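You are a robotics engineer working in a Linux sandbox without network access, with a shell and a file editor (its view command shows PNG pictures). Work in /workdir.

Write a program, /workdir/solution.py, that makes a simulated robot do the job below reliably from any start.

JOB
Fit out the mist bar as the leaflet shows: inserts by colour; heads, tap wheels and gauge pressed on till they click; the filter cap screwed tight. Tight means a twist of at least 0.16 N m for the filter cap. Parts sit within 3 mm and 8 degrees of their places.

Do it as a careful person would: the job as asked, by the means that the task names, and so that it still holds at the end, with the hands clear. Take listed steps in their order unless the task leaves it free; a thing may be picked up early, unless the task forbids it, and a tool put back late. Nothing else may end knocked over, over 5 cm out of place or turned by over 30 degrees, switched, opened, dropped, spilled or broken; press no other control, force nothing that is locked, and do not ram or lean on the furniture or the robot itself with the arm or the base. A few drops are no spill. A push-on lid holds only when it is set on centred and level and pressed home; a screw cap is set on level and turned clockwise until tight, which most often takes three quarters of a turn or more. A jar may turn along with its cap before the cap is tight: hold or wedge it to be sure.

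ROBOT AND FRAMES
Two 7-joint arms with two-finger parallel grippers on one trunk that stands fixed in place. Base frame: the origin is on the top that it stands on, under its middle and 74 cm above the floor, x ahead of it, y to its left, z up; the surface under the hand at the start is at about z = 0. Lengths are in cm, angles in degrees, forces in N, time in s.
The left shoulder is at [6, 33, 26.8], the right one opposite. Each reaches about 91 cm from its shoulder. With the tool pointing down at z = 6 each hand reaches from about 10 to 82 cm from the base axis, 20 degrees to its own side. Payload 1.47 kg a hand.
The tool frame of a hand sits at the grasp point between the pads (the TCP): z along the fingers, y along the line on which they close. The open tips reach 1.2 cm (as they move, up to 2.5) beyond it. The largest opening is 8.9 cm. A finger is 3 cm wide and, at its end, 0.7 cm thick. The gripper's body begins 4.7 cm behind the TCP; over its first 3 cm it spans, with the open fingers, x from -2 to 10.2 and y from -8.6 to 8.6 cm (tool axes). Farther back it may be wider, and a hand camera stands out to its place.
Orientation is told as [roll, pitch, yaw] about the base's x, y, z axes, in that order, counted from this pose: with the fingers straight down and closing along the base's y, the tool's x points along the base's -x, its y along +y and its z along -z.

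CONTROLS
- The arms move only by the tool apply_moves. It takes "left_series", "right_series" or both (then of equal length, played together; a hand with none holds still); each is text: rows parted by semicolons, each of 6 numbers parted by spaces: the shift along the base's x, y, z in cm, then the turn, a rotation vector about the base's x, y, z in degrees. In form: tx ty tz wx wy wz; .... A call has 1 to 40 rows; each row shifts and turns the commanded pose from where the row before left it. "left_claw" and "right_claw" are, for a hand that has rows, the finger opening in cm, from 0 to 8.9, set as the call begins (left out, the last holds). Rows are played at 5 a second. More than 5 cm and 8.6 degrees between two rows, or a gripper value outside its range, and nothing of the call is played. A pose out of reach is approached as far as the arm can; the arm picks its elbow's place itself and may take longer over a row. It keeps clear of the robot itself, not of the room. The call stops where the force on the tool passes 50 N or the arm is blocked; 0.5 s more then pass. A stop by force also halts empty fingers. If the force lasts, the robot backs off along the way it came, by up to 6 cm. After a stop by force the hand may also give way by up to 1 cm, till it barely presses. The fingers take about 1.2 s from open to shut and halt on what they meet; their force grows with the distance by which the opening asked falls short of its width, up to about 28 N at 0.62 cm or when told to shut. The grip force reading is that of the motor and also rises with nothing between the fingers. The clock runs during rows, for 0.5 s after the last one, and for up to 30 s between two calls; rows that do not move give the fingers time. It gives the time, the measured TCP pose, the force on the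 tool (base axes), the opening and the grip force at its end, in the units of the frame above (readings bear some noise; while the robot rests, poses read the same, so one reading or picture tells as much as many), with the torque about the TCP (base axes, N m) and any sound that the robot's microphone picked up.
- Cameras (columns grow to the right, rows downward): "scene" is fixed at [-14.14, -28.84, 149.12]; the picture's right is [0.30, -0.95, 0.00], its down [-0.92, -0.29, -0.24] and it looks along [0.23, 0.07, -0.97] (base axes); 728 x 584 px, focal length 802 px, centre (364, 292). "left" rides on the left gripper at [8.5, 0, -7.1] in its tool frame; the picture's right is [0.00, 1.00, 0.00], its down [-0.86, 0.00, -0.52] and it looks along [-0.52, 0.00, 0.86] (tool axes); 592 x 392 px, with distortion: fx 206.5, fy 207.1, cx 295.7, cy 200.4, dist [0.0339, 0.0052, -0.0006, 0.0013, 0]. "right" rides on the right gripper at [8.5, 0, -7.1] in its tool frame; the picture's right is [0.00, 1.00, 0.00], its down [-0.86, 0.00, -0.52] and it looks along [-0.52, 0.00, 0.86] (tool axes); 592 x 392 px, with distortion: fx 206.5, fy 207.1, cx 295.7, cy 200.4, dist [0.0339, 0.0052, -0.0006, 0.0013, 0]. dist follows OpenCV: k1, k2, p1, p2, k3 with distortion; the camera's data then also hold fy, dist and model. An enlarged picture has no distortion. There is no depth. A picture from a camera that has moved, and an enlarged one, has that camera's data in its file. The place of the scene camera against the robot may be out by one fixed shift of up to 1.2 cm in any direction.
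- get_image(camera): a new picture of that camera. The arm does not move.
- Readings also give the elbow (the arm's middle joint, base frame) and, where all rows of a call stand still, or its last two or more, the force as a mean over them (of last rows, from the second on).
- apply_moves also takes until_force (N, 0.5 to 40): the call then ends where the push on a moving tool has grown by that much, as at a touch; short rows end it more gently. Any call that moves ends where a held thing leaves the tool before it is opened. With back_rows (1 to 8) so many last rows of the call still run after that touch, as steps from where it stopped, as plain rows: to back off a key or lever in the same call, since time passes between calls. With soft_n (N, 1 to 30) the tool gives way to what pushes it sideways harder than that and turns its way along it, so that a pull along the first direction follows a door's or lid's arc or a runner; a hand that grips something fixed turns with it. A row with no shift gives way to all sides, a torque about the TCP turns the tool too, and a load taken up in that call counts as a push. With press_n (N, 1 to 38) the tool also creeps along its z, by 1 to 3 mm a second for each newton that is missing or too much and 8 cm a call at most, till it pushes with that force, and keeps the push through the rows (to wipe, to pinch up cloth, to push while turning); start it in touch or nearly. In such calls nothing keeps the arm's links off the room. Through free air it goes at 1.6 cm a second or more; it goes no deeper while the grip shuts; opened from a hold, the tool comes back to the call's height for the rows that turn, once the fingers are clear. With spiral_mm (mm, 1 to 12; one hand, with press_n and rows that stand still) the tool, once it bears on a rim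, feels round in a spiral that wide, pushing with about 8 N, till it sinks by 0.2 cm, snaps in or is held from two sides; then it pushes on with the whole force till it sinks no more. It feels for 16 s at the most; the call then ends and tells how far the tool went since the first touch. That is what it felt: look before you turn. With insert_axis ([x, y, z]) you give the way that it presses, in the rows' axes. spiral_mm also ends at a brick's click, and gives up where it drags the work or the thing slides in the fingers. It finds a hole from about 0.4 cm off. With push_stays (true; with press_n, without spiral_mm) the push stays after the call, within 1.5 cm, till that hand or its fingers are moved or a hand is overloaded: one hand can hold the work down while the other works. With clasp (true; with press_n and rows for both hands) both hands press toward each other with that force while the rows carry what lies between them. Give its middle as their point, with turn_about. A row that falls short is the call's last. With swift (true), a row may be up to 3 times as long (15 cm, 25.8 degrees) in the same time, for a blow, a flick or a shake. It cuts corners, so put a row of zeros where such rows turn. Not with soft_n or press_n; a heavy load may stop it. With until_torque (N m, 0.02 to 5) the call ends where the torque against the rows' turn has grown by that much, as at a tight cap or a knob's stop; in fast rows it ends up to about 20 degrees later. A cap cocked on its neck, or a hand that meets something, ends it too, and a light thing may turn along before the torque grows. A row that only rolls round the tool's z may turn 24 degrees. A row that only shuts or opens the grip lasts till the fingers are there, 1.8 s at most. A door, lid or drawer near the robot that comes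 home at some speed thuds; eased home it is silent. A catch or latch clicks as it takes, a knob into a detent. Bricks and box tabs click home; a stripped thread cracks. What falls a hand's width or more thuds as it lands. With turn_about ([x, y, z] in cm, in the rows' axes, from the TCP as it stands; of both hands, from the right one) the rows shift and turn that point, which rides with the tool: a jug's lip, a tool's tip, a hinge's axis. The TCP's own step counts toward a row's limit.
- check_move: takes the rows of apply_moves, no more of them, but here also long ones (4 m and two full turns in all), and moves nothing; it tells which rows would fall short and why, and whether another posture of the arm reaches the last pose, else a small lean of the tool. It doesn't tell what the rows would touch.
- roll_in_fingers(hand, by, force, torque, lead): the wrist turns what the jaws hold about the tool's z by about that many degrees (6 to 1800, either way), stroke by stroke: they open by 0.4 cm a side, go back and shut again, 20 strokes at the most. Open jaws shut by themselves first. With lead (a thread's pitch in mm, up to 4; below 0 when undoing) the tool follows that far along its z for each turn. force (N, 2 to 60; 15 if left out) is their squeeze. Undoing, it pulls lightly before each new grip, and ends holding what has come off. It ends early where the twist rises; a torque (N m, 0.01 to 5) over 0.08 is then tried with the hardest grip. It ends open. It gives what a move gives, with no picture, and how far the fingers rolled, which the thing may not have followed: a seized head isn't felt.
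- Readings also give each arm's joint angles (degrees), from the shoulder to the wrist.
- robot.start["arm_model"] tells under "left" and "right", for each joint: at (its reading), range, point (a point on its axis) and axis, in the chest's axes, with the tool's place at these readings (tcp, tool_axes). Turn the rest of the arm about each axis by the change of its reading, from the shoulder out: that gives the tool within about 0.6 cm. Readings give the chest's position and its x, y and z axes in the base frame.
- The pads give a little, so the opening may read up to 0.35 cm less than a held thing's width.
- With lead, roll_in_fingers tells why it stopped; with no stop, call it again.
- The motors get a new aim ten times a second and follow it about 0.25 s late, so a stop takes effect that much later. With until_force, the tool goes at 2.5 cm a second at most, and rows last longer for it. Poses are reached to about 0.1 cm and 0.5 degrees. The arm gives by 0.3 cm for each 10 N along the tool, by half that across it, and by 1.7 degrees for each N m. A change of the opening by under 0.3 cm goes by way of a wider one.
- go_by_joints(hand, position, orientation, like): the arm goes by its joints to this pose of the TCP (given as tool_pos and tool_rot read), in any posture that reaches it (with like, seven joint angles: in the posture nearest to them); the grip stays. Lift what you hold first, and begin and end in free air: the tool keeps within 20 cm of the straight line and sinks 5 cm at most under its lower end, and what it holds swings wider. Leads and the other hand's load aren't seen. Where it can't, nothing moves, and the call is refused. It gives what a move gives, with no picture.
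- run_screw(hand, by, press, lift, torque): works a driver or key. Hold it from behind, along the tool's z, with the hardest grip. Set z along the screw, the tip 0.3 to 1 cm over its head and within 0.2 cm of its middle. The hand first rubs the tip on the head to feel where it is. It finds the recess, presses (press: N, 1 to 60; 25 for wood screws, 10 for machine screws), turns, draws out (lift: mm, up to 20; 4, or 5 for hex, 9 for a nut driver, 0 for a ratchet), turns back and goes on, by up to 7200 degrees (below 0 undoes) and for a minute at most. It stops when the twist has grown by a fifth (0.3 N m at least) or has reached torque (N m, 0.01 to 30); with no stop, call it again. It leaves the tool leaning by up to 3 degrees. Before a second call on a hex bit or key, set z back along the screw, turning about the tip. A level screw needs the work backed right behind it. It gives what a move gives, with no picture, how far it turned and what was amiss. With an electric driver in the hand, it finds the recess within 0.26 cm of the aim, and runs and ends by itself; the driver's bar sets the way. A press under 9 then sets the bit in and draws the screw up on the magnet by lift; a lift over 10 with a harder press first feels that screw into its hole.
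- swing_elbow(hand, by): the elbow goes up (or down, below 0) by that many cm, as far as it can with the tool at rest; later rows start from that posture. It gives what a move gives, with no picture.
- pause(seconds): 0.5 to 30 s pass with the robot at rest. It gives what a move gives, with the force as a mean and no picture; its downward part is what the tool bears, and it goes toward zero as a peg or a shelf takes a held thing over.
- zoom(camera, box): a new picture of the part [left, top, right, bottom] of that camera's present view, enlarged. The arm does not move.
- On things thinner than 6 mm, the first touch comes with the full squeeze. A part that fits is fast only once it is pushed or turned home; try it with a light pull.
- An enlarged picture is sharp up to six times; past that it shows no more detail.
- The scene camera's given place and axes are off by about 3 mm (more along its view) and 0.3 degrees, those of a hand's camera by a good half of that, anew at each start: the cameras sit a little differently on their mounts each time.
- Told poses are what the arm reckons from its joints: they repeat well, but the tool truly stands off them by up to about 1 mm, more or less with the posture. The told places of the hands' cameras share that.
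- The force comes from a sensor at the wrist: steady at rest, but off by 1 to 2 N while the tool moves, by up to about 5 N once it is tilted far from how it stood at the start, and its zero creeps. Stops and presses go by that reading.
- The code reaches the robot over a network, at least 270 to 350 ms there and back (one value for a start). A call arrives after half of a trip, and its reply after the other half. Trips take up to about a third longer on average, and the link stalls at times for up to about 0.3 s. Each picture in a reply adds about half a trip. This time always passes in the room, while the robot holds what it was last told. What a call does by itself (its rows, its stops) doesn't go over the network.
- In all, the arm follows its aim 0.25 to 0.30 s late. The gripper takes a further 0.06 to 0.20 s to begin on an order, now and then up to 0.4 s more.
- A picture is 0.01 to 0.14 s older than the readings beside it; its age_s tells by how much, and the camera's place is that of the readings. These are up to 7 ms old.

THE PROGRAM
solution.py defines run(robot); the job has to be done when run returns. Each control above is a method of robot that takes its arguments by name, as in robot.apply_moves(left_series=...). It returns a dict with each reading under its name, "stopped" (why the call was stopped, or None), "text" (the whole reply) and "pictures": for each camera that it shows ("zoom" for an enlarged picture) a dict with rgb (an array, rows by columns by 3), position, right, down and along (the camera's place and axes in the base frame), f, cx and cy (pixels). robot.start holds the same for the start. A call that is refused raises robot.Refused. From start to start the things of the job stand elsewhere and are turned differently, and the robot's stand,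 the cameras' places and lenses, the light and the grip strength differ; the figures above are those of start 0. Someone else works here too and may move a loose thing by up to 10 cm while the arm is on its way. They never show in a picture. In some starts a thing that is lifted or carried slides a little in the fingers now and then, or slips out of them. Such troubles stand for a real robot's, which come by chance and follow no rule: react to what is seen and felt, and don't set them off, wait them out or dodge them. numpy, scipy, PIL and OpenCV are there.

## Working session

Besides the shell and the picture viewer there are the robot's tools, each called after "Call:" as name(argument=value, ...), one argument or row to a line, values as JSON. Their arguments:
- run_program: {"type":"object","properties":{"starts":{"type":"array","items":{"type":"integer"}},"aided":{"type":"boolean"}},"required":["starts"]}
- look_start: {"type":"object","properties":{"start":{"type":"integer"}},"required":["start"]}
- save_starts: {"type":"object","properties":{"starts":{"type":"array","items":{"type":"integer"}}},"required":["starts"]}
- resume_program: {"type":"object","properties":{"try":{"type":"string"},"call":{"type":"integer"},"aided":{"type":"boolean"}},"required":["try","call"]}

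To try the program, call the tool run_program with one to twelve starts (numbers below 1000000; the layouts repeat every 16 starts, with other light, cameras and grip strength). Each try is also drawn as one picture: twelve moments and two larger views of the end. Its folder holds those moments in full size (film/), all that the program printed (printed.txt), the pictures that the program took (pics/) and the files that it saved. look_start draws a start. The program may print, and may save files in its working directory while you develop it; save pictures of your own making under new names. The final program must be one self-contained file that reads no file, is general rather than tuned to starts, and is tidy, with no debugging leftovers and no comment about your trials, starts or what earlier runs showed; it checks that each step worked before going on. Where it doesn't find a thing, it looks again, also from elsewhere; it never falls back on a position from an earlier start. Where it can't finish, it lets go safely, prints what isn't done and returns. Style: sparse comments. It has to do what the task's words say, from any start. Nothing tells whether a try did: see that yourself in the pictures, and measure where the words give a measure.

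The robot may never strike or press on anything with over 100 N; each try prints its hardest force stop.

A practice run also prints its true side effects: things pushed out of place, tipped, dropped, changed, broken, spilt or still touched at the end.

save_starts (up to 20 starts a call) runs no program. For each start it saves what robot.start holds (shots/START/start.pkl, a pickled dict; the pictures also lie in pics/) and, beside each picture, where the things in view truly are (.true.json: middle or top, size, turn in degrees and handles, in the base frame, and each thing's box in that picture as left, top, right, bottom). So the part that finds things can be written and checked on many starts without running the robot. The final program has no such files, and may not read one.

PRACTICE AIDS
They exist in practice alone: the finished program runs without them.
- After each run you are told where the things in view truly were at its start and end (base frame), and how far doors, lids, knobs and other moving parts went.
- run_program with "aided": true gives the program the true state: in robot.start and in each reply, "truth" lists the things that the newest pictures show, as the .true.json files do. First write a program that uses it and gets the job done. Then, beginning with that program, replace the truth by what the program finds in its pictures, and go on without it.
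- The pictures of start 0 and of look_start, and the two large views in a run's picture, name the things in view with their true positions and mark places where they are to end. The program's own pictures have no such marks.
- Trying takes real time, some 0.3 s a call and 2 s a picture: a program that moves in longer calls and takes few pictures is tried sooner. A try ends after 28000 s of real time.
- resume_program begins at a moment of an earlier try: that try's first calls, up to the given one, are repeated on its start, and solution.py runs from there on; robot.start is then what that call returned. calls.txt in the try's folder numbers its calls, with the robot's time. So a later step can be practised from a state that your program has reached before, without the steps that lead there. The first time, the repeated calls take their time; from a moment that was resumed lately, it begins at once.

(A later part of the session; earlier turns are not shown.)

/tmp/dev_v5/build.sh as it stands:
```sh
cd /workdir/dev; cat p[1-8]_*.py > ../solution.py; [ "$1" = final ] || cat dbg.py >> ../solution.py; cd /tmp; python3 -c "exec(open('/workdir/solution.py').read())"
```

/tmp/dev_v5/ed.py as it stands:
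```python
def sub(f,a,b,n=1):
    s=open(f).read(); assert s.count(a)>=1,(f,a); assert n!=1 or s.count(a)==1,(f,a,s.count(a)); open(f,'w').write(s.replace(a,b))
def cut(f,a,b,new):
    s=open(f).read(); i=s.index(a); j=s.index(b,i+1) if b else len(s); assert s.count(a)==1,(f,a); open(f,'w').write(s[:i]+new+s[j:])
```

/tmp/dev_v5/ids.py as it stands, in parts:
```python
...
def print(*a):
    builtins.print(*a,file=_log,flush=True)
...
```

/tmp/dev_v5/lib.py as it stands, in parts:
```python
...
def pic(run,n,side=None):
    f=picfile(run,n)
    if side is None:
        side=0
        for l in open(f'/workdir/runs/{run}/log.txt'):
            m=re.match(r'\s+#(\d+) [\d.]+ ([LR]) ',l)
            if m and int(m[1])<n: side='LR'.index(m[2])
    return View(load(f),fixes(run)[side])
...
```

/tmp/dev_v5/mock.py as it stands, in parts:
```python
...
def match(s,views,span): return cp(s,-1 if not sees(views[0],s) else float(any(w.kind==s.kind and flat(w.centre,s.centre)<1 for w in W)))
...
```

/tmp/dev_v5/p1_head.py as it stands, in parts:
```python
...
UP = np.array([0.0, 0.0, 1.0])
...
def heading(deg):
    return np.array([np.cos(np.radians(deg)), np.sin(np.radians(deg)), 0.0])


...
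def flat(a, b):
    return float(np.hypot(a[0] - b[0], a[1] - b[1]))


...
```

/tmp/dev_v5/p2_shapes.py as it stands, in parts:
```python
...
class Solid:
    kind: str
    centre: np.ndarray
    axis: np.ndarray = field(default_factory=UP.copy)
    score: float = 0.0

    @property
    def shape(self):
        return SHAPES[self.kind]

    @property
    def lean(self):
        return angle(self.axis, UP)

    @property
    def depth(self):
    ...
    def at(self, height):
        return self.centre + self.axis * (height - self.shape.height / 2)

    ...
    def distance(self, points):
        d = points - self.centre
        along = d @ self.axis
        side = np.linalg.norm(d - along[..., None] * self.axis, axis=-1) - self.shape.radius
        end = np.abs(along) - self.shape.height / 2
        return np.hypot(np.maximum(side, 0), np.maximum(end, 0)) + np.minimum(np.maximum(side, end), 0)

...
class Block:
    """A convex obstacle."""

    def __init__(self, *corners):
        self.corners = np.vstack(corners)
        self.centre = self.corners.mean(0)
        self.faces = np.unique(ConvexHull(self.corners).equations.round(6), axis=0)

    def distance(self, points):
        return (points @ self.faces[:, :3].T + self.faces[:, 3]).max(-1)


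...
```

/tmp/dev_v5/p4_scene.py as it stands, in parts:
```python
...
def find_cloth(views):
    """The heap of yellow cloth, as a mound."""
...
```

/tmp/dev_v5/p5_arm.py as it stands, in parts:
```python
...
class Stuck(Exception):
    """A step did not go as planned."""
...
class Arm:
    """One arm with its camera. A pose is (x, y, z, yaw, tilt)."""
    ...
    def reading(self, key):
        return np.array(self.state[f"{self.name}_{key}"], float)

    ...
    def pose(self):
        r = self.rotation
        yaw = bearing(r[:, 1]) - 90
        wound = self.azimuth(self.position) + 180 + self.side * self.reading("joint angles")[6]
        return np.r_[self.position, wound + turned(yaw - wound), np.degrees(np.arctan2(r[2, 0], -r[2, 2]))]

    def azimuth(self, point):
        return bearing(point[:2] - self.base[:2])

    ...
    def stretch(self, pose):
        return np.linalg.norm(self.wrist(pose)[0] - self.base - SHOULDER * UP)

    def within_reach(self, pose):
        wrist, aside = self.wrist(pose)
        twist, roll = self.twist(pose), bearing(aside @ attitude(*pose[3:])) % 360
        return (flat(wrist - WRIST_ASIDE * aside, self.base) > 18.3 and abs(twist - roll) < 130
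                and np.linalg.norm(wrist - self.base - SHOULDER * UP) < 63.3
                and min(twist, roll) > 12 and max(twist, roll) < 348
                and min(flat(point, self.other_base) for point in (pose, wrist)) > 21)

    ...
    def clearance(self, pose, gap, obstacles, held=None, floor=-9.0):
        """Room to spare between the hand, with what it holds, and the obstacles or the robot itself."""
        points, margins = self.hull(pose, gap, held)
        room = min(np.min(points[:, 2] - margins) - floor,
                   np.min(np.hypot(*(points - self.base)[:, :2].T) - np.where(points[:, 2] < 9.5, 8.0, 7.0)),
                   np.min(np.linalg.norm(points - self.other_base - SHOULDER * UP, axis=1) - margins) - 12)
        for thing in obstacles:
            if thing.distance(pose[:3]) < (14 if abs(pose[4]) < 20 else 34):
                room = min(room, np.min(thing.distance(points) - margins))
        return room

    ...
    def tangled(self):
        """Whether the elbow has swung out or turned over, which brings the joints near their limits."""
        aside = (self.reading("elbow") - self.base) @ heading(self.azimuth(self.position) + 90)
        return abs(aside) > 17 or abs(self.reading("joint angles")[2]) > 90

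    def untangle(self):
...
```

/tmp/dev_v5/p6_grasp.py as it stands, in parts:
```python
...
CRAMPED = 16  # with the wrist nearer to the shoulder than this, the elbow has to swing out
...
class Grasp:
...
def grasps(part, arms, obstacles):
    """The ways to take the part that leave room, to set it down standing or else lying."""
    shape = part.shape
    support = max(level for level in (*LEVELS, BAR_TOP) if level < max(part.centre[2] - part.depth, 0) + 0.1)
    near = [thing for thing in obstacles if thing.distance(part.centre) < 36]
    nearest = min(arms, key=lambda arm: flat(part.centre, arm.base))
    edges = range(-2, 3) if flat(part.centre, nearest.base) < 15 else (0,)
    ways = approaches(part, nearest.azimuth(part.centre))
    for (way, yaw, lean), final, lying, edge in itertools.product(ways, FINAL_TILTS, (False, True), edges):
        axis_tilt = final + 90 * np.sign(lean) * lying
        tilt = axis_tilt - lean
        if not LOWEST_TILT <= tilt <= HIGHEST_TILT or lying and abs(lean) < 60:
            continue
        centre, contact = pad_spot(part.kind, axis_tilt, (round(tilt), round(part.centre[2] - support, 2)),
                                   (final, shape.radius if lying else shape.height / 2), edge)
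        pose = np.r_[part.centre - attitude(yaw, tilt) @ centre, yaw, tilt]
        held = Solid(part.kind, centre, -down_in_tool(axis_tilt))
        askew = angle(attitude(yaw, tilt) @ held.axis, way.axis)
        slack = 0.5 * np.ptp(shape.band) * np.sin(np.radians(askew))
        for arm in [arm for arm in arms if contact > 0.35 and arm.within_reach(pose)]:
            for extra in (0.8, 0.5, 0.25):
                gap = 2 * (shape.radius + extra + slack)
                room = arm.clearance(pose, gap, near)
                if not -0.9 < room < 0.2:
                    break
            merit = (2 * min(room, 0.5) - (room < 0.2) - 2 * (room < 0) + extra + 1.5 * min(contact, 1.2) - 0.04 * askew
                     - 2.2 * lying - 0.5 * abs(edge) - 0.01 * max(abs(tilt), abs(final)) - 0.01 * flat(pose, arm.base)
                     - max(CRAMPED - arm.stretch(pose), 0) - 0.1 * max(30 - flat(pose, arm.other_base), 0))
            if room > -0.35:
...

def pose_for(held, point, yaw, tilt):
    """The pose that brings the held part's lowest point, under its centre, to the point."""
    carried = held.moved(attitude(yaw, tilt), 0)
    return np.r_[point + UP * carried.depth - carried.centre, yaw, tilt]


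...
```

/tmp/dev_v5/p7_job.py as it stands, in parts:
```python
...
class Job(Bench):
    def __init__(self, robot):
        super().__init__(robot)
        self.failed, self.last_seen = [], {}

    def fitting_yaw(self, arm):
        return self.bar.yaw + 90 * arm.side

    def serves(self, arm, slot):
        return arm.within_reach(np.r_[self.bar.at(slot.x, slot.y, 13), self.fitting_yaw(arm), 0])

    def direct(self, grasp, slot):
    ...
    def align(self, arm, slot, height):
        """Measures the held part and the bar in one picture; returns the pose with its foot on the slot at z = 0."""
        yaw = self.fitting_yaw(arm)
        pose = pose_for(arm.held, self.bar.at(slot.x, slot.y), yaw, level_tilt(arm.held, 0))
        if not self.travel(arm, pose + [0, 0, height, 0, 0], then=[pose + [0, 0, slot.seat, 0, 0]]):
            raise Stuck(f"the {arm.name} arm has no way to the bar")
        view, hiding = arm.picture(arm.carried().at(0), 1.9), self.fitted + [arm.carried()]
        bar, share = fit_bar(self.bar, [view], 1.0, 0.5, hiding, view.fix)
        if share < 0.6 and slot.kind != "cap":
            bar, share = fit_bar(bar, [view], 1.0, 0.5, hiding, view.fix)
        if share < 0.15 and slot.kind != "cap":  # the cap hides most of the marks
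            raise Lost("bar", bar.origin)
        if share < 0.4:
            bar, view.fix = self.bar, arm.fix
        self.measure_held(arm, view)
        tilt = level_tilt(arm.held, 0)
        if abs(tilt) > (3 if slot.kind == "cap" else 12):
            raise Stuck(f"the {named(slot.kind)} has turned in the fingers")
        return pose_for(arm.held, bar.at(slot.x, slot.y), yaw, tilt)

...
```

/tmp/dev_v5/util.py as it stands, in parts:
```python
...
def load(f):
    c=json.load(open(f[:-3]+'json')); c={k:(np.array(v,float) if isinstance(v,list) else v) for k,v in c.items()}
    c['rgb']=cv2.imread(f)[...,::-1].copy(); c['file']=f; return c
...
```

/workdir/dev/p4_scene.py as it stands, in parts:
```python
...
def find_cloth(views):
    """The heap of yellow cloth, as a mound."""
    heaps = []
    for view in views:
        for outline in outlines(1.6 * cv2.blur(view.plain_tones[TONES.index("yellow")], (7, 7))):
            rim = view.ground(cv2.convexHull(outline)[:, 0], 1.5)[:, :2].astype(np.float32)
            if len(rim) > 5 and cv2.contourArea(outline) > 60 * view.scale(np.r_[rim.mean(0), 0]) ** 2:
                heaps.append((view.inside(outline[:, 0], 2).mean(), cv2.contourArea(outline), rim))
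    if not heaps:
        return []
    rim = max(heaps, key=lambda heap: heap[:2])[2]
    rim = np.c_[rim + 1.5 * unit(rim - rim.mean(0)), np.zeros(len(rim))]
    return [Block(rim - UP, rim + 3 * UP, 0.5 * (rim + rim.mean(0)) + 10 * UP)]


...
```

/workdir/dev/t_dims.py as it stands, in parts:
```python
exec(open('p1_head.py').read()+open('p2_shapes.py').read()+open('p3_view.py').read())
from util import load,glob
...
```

```bash
cd /workdir/dev; python3 - <<'E'
from ed import *
sub('p2_shapes.py','''    """A convex obstacle."""

    def __init__(self, *corners):
        self.corners = np.vstack(corners)
''','''    """A convex obstacle; one that gives may be brushed that many times deeper."""

    def __init__(self, *corners, give=1):
        self.corners, self.give = np.vstack(corners), give
''')
sub('p2_shapes.py','''    score: float = 0.0

''','''    score: float = 0.0
    give = 1

''')
sub('p4_scene.py','0.5 * (rim + rim.mean(0)) + 10 * UP)]','0.5 * (rim + rim.mean(0)) + 10 * UP, give=6)]')
sub('p5_arm.py','''                room = min(room, np.min(thing.distance(points) - margins))
''','''                spare = np.min(thing.distance(points) - margins)
                room = min(room, max(spare, spare / thing.give))
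''')
sub('p5_arm.py','''        """Whether the elbow has swung out or turned over, which brings the joints near their limits."""
        aside = (self.reading("elbow") - self.base) @ heading(self.azimuth(self.position) + 90)
        return abs(aside) > 17 or abs(self.reading("joint angles")[2]) > 90
''','''        """Whether the elbow has swung out or a link has turned over, which costs reach."""
        aside = (self.reading("elbow") - self.base) @ heading(self.azimuth(self.position) + 90)
        return abs(aside) > 17 or np.abs(self.reading("joint angles")[[2, 4]]).max() > 90
''')
sub('p6_grasp.py','''    edges = range(-2, 3) if flat(part.centre, nearest.base) < 15 else (0,)
''','''    hemmed = flat(part.centre, nearest.base) < 15 or any(thing.distance(part.centre) < 1.5 for thing in near)
    edges = range(-2, 3) if hemmed else (0,)
''')
sub('p7_job.py','''        self.failed, self.last_seen = [], {}
''','''        self.failed, self.unreached, self.last_seen = [], [], {}
''')
sub('p7_job.py','''        return arm.within_reach(np.r_[self.bar.at(slot.x, slot.y, 13), self.fitting_yaw(arm), 0])
''','''        return (self.unreached.count((arm, slot)) < 2
                and arm.within_reach(np.r_[self.bar.at(slot.x, slot.y, 13), self.fitting_yaw(arm), 0]))
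''')
sub('p7_job.py','''            raise Stuck(f"the {arm.name} arm has no way to the bar")
''','''            self.unreached.append((arm, slot))
            raise Stuck(f"the {arm.name} arm has no way to the bar")
''')
E
sh build.sh; cat mock.py | sed -n 1,110p; cat mock_extra.py
```

```text
import sys,pickle,os,time,copy
os.chdir('/tmp'); exec(open('/workdir/solution.py').read())
k=int(sys.argv[1]); SLIP=float(sys.argv[2]) if len(sys.argv)>2 else 0; rng=np.random.default_rng(int(sys.argv[3]) if len(sys.argv)>3 else 0)
_log=open(f'/tmp/mock{k}.txt','w')
Wd=pickle.load(open(f'/workdir/dev/worlds/{k}.pkl','rb')); BAR=Bar(*Wd['bar']); W=[Solid(*p,1.0) for p in Wd['parts']]; DONE=[]
class Mock:
    class Refused(Exception): pass
    def __init__(s):
        s.start=pickle.load(open(f'/workdir/shots/{k}/start.pkl','rb')); s.st={a:b for a,b in s.start.items() if a!='pictures'}; s.pics=0
        s.A={n:Arm(s,n) for n in ('left','right')}; s.held={n:None for n in s.A}
        for n,a in s.A.items(): a.state=s.st
        s.wound={n:a.pose[3] for n,a in s.A.items()}
    def put(s,n,p,R):
        a=s.A[n]; s.st[n+'_tool_pos']=list(p); s.st[n+'_tool_rot']=list(Rotation.from_matrix(R@TOOL_DOWN).as_euler('xyz',degrees=True))
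        s.wound[n]+=turned(bearing(R[:,1])-90-s.wound[n]); tw=s.wound[n]-a.azimuth(p)
        if not 0<tw<360: print('TWIST',tw)
        s.st[n+'_elbow']=list(a.base+50*UP); s.st[n+'_joint angles']=[0]*6+[(tw-180)*a.side]
        if s.held[n]:
            w,h=s.held[n]; c=h.moved(R,p); w.centre,w.axis=c.centre,c.axis
    def drop(s,n,far=0):
        w,_=s.held[n]; s.held[n]=None
        on=BAR.blocks()[1].distance(w.centre*[1,1,0])<0
        if on and not far: DONE.append(w); return
        if far:
            while True:
                c=w.centre+rng.normal(0,far,3); far+=.3
                if all(b.distance(c*[1,1,0])>3 for b in BAR.blocks()+find_leaflet()+find_cloth()) and all(flat(c,q.centre)>4 for q in W if q is not w): break
            w.centre=c; w.axis=[UP,heading(rng.uniform(0,360)),-UP if w.kind in ('wheel','cap','gauge') else UP][rng.integers(3)]
        w.axis=UP*np.sign(w.axis[2]) if abs(w.axis[2])>.7 else heading(bearing(w.axis)); w.centre[2]=w.depth
        if w.kind in INSERTS+('screen',) and w.axis[2]<0: w.axis=-w.axis
    def apply_moves(s,**o):
        n='left' if 'left_series' in o else 'right'; a=s.A[n]; rows=np.array([r.split() for r in o[n+'_series'].split(';')],float); text=''; stop=None
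        f=3 if o.get('swift') else 1
        assert len(rows)<=40 and np.linalg.norm(rows[:,:3],axis=1).max()<=5*f and all(np.linalg.norm(r[3:])<=(8.6*f if r[:5].any() else 24*f) for r in rows),rows
        if n+'_claw' in o:
            g=o[n+'_claw']
            if s.held[n] and g>a.gap: s.drop(n)
            elif g<a.gap and not s.held[n]:
                for w in W:
                    if w.distance(a.position+a.rotation[:,2]*1.8)<1.0 and g<2*w.shape.radius<a.gap: s.held[n]=(w,w.moved(a.rotation.T,-a.position@a.rotation)); g=2*w.shape.radius-.1; DONE[:]=[d for d in DONE if d is not w]; break
            s.st[n+'_finger_gap']=g
        for r in rows:
            s.st['clock']+=max(.2,np.linalg.norm(r[:3])/2.5 if 'until_force' in o else 0)
            s.put(n,a.position+r[:3],spin(np.radians(r[3:]))@a.rotation)
            if s.held[n]:
                w=s.held[n][0]; on=BAR.blocks()[1].distance(w.centre*[1,1,0])<0; fl=(5.3 if w.kind=='cap' else 3) if on else 0
                if r[2]<-.01 and w.centre[2]-w.depth<fl:
                    s.put(n,a.position+UP*(fl-w.centre[2]+w.depth),a.rotation); stop='touch'; text='heard: snap'*int(on and w.kind in ('wheel','head','gauge')); break
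                if o.get('swift') and rng.random()<SLIP: print('SLIP',w.kind); s.drop(n,2); s.st[n+'_finger_gap']=0; stop='left the tool'; break
            elif 'until_force' in o and a.gap<.3 and r[2]<0:
                tops=[w.centre[2]+w.depth for w in DONE if flat(w.centre,a.position)<1]
                if tops and a.position[2]-2.44<max(tops): s.put(n,a.position+UP*(max(tops)+2.44-a.position[2]),a.rotation); stop='touch'; break
            if o.get('swift'):
                c=a.clearance(a.pose,a.gap,[w for w in W if not s.held[n] or w is not s.held[n][0]]+BAR.blocks()+find_leaflet()+find_cloth())
                if c<-.15: print('NEAR',n,a.pose.round(1),round(c,2))
        s.st['clock']=round(s.st['clock']+.9,1)
        return dict(copy.deepcopy(s.st),stopped=stop,text=text)
    def roll_in_fingers(s,hand,**o):
        a=s.A[hand]
        if s.held[hand]: s.put(hand,a.position-UP*.7,a.rotation); s.drop(hand)
        s.st[hand+'_finger_gap']=7.2; s.st['clock']+=30
        return dict(copy.deepcopy(s.st),stopped=None,text='stopped: the twist at the wrist rose to the torque asked for')
    def go_by_joints(s,**o): return dict(copy.deepcopy(s.st),stopped=None,text='')
    def check_move(s,**o): return dict(text='')
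    def zoom(s,camera,box):
        a=s.A[camera]; ax=a.mount_axes@a.rotation.T; z=592/(box[2]-box[0]); s.pics+=1; s.st['clock']+=.5
        return dict(pictures=dict(zoom=dict(rgb=np.zeros((392,592,3),'u1'),f=a.lens.f[0]*z,cx=(a.lens.c[0]-box[0])*z,cy=(a.lens.c[1]-box[1])*z,position=a.position+a.rotation@a.mount,right=ax[0],down=ax[1],along=ax[2])))
def cp(w,score=.9): return Solid(w.kind,w.centre.copy(),w.axis.copy(),score)
def sees(v,w): return v.inside(v.project(w.centre),10)
find_bar=lambda v:BAR; fit_bar=lambda *a,**k:(BAR,1.0)
_L=[Block(c) for c in Wd['leaf']]; _C=[Block(c) for c in Wd['cloth']]
find_leaflet=lambda *a:_L; find_cloth=lambda *a:_C
def find_parts(views,*a): return [cp(w) for w in W if w not in DONE and w.centre[2]<4 and any(sees(v,w) for v in views)]
def match(s,views,span): return cp(s,-1 if not sees(views[0],s) else float(any(w.kind==s.kind and flat(w.centre,s.centre)<1 for w in W)))
locate=lambda s,v:fit_solid(s,v)
def fit_solid(s,views,*a,**k):
    w=min((w for w in W if w.kind==s.kind),key=lambda w:np.linalg.norm(w.centre-s.centre))
    return cp(w) if np.linalg.norm(w.centre-s.centre)<1.2 else cp(s,0.1)
hollowness=lambda s,v,h:None if h==0 else 0; roughness=lambda v,p:np.zeros(len(p))
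if os.path.exists('/workdir/dev/mock_extra.py'): exec(open('/workdir/dev/mock_extra.py').read())
t0=time.time(); m=Mock(); run(m)
print(f'layout {k}: fitted {len(DONE)} calls {_n[0]} pics {m.pics} clock {m.st["clock"]:.0f} cpu {time.time()-t0:.0f}')
def _check(s,**o):
    n='left' if 'left_series' in o else 'right'; a=s.A[n]; rows=np.array([r.split() for r in o[n+'_series'].split(';')],float)
    p,R=a.position,a.rotation; pts=hand_points(round(a.gap,1))[0]
    for r in rows:
        p=p+r[:3]; R=spin(np.radians(r[3:]))@R; w=p+pts@R.T
        need=8.3 if abs(a.azimuth(p))<45 else 7.7
        if (np.hypot(*(w-a.base)[:,:2].T)<np.where(w[:,2]<9.5,need,7.0)).any(): return dict(text='the hand would fall short: row ... body')
    return dict(text='')
Mock.check_move=_check
if os.environ.get('RAND'):
    g=np.random.default_rng(int(os.environ['RAND'])); _log=open(f'/tmp/mockr{os.environ["RAND"]}.txt','w')
    pool=[]
    for j in range(16):
        w=pickle.load(open(f'/workdir/dev/worlds/{j}.pkl','rb'))
        pool+=[(p[0],p[1]-[0,w['bar'][0][1],0],abs(p[2][2])<.5) for p in w['parts']]
    grp=lambda kd:kd in INSERTS+('head',)
    W.clear()
    for kd in ['cap','gauge','screen']+['wheel']*5+['head']*5+['red','red','blue','blue','yellow']:
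        while True:
            cand=[q for q in pool if grp(q[0])==grp(kd)]; q=cand[g.integers(len(cand))]
            c=q[1]+[0,BAR.origin[1],0]+g.normal(0,2.5,3); c[2]=.5
            lying=kd!='cap' and (q[2] or g.random()<.02)
            p=Solid(kd,c,heading(g.uniform(0,360)) if lying else UP.copy(),1.0); r=max(p.shape.radius,p.shape.height/2*lying)
            gap=lambda B: min(b.distance(c) for b in B)-r
            if (gap(BAR.blocks())>1.5 and gap(_L)>2.2 and gap(_C)>0 and min(flat(c,[6,s*33]) for s in (1,-1))-r>8+2*lying and 6<c[0]<66 and abs(c[1])<68
                and all(flat(c,o.centre)-r-o.shape.radius>2.2 for o in W)): break
        dy=c[1]-BAR.origin[1]; c[2]=p.depth+0.9*(24<c[0]<50 and (-42<dy<-16 or 23<dy<49)); W.append(p)
```

```bash
cd /workdir/dev; sed -i "s/_C=\[Block(c) for c in Wd\['cloth'\]\]/_C=[Block(c,give=6) for c in Wd['cloth']]/" mock.py; sed -i 's/gap(_C)>0 /gap(_C)>-1 /' mock_extra.py
cat > t_cl2.py <<'E'
from lib import *
import pickle,time
run='021_start58'
ns=[int(m[1]) for l in open(f'/workdir/runs/{run}/log.txt') for m in [re.match(r'\s+#(\d+) pic',l)] if m][:8]
vs=[pic(run,n) for n in ns]
for v in vs: v.fix=np.zeros(6)
b=find_cloth(vs)
class R: start=pickle.load(open('/workdir/shots/10/start.pkl','rb'))
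arms=[Arm(R,n) for n in ('left','right')]
for c in ([23.94,-49.43],[24.4,-49.9],[24.8,-50.3]):
    p=Solid('blue',np.r_[c,1.5]); t=time.time()
    G=sorted(grasps(p,arms,b),key=lambda g:-g.merit)
    print(c,round(b[0].distance(p.centre),2),len(G),round(time.time()-t,1))
    for g in G[:4]: print('  ',g.pose.round(1),round(g.gap,1),g.final_tilt,g.edge,round(g.room,2),round(g.merit,2))
E
python3 t_cl2.py
```

```text
[23.94, -49.43] 0.87 436 1.5
   [ 23.9 -49.4   4.5 137.5   0. ] 1.7 0 0 -0.14 -1.47
   [ 23.9 -49.4   4.5 -27.5   0. ] 1.7 0 0 -0.17 -1.53
   [ 23.9 -49.4   4.5 152.5   0. ] 1.7 0 0 -0.17 -1.53
   [ 23.9 -49.4   4.5 227.5   0. ] 1.7 0 0 -0.18 -1.56
[24.4, -49.9] 0.22 327 1.4
   [ 24.4 -49.9   4.5 137.4   0. ] 1.7 0 0 -0.25 -1.7
   [ 24.4 -49.9   4.5  47.4   0. ] 1.7 0 0 -0.26 -1.72
   [ 24.4 -49.9   4.5 227.4   0. ] 1.7 0 0 -0.26 -1.72
   [ 24.4 -49.9   4.5 -27.6   0. ] 1.7 0 0 -0.28 -1.76
[24.8, -50.3] -0.34 104 1.4
   [ 24.8 -50.3   4.5 137.4   0. ] 1.7 0 0 -0.34 -1.89
   [ 24.3 -50.2   3.8 -12.6  20. ] 1.7 20 0 -0.26 -1.92
   [ 24.6 -49.8   3.8 287.4  20. ] 1.7 20 0 -0.28 -1.97
   [ 24.3 -50.3   3.8   2.4  20. ] 1.7 20 0 -0.32 -2.04
```

```bash
cd /workdir/dev; python3 - <<'E'
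from ed import *
cut('p6_grasp.py','''            for extra in (0.8, 0.5, 0.25):''','''def pose_for''','''            openings = []
            for extra in (0.8, 0.5, 0.25):
                gap = 2 * (shape.radius + extra + slack)
                room = arm.clearance(pose, gap, near)
                if room > -0.35:
                    openings.append((2 * min(room, 0.5) - (room < 0.2) - 2 * (room < 0) + extra, gap, room))
                if not -0.9 < room < 0.2:
                    break
            if openings:
                merit, gap, room = max(openings)
                merit += (1.5 * min(contact, 1.2) - 0.04 * askew - 2.2 * lying - 0.5 * abs(edge)
                          - 0.01 * max(abs(tilt), abs(final)) - 0.01 * flat(pose, arm.base)
                          - max(CRAMPED - arm.stretch(pose), 0) - 0.1 * max(30 - flat(pose, arm.other_base), 0))
                yield Grasp(arm, pose, gap, held, final, lying, edge, room, merit)


''')
E
sh build.sh; python3 t_cl2.py; cat mockall.sh; (python3 mock.py 10 & python3 mock.py 13; wait) 2>&1 | tail
```

```text
[23.94, -49.43] 0.87 436 1.5
   [ 23.9 -49.4   4.5 137.5   0. ] 2.8 0 0 -0.14 -0.93
   [ 23.9 -49.4   4.5 -27.5   0. ] 2.8 0 0 -0.19 -1.02
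   [ 23.9 -49.4   4.5 152.5   0. ] 2.8 0 0 -0.19 -1.02
   [ 23.4 -49.3   3.8 -12.5  20. ] 2.8 20 0 -0.12 -1.08
[24.4, -49.9] 0.22 327 1.4
   [ 24.4 -49.9   4.5 137.4   0. ] 2.8 0 0 -0.25 -1.15
   [ 24.4 -49.9   4.5 -27.6   0. ] 2.8 0 0 -0.3 -1.24
   [ 24.4 -49.9   4.5 152.4   0. ] 2.8 0 0 -0.3 -1.24
   [ 23.9 -49.8   3.8 -12.6  20. ] 2.8 20 0 -0.22 -1.28
[24.8, -50.3] -0.34 104 1.4
   [ 24.8 -50.3   4.5 137.4   0. ] 2.8 0 0 -0.34 -1.34
   [ 24.3 -50.2   3.8 -12.6  20. ] 2.8 20 0 -0.3 -1.45
   [ 24.6 -49.8   3.8 287.4  20. ] 2.8 20 0 -0.34 -1.52
   [ 24.3 -50.3   3.8   2.4  20. ] 2.2 20 0 -0.34 -1.82
cd /workdir/dev; ls worlds | sed 's/.pkl//' | sort -n | xargs -P2 -I{} sh -c "python3 mock.py {} $1 $2 2>&1 | uniq | tail -${N:-6} > /tmp/mock_out{}.txt"; for k in $(ls worlds | sed 's/.pkl//' | sort -n); do cat /tmp/mock_out$k.txt; done
layout 13: fitted 18 calls 440 pics 90 clock 640 cpu 77
layout 10: fitted 18 calls 398 pics 80 clock 584 cpu 99
```

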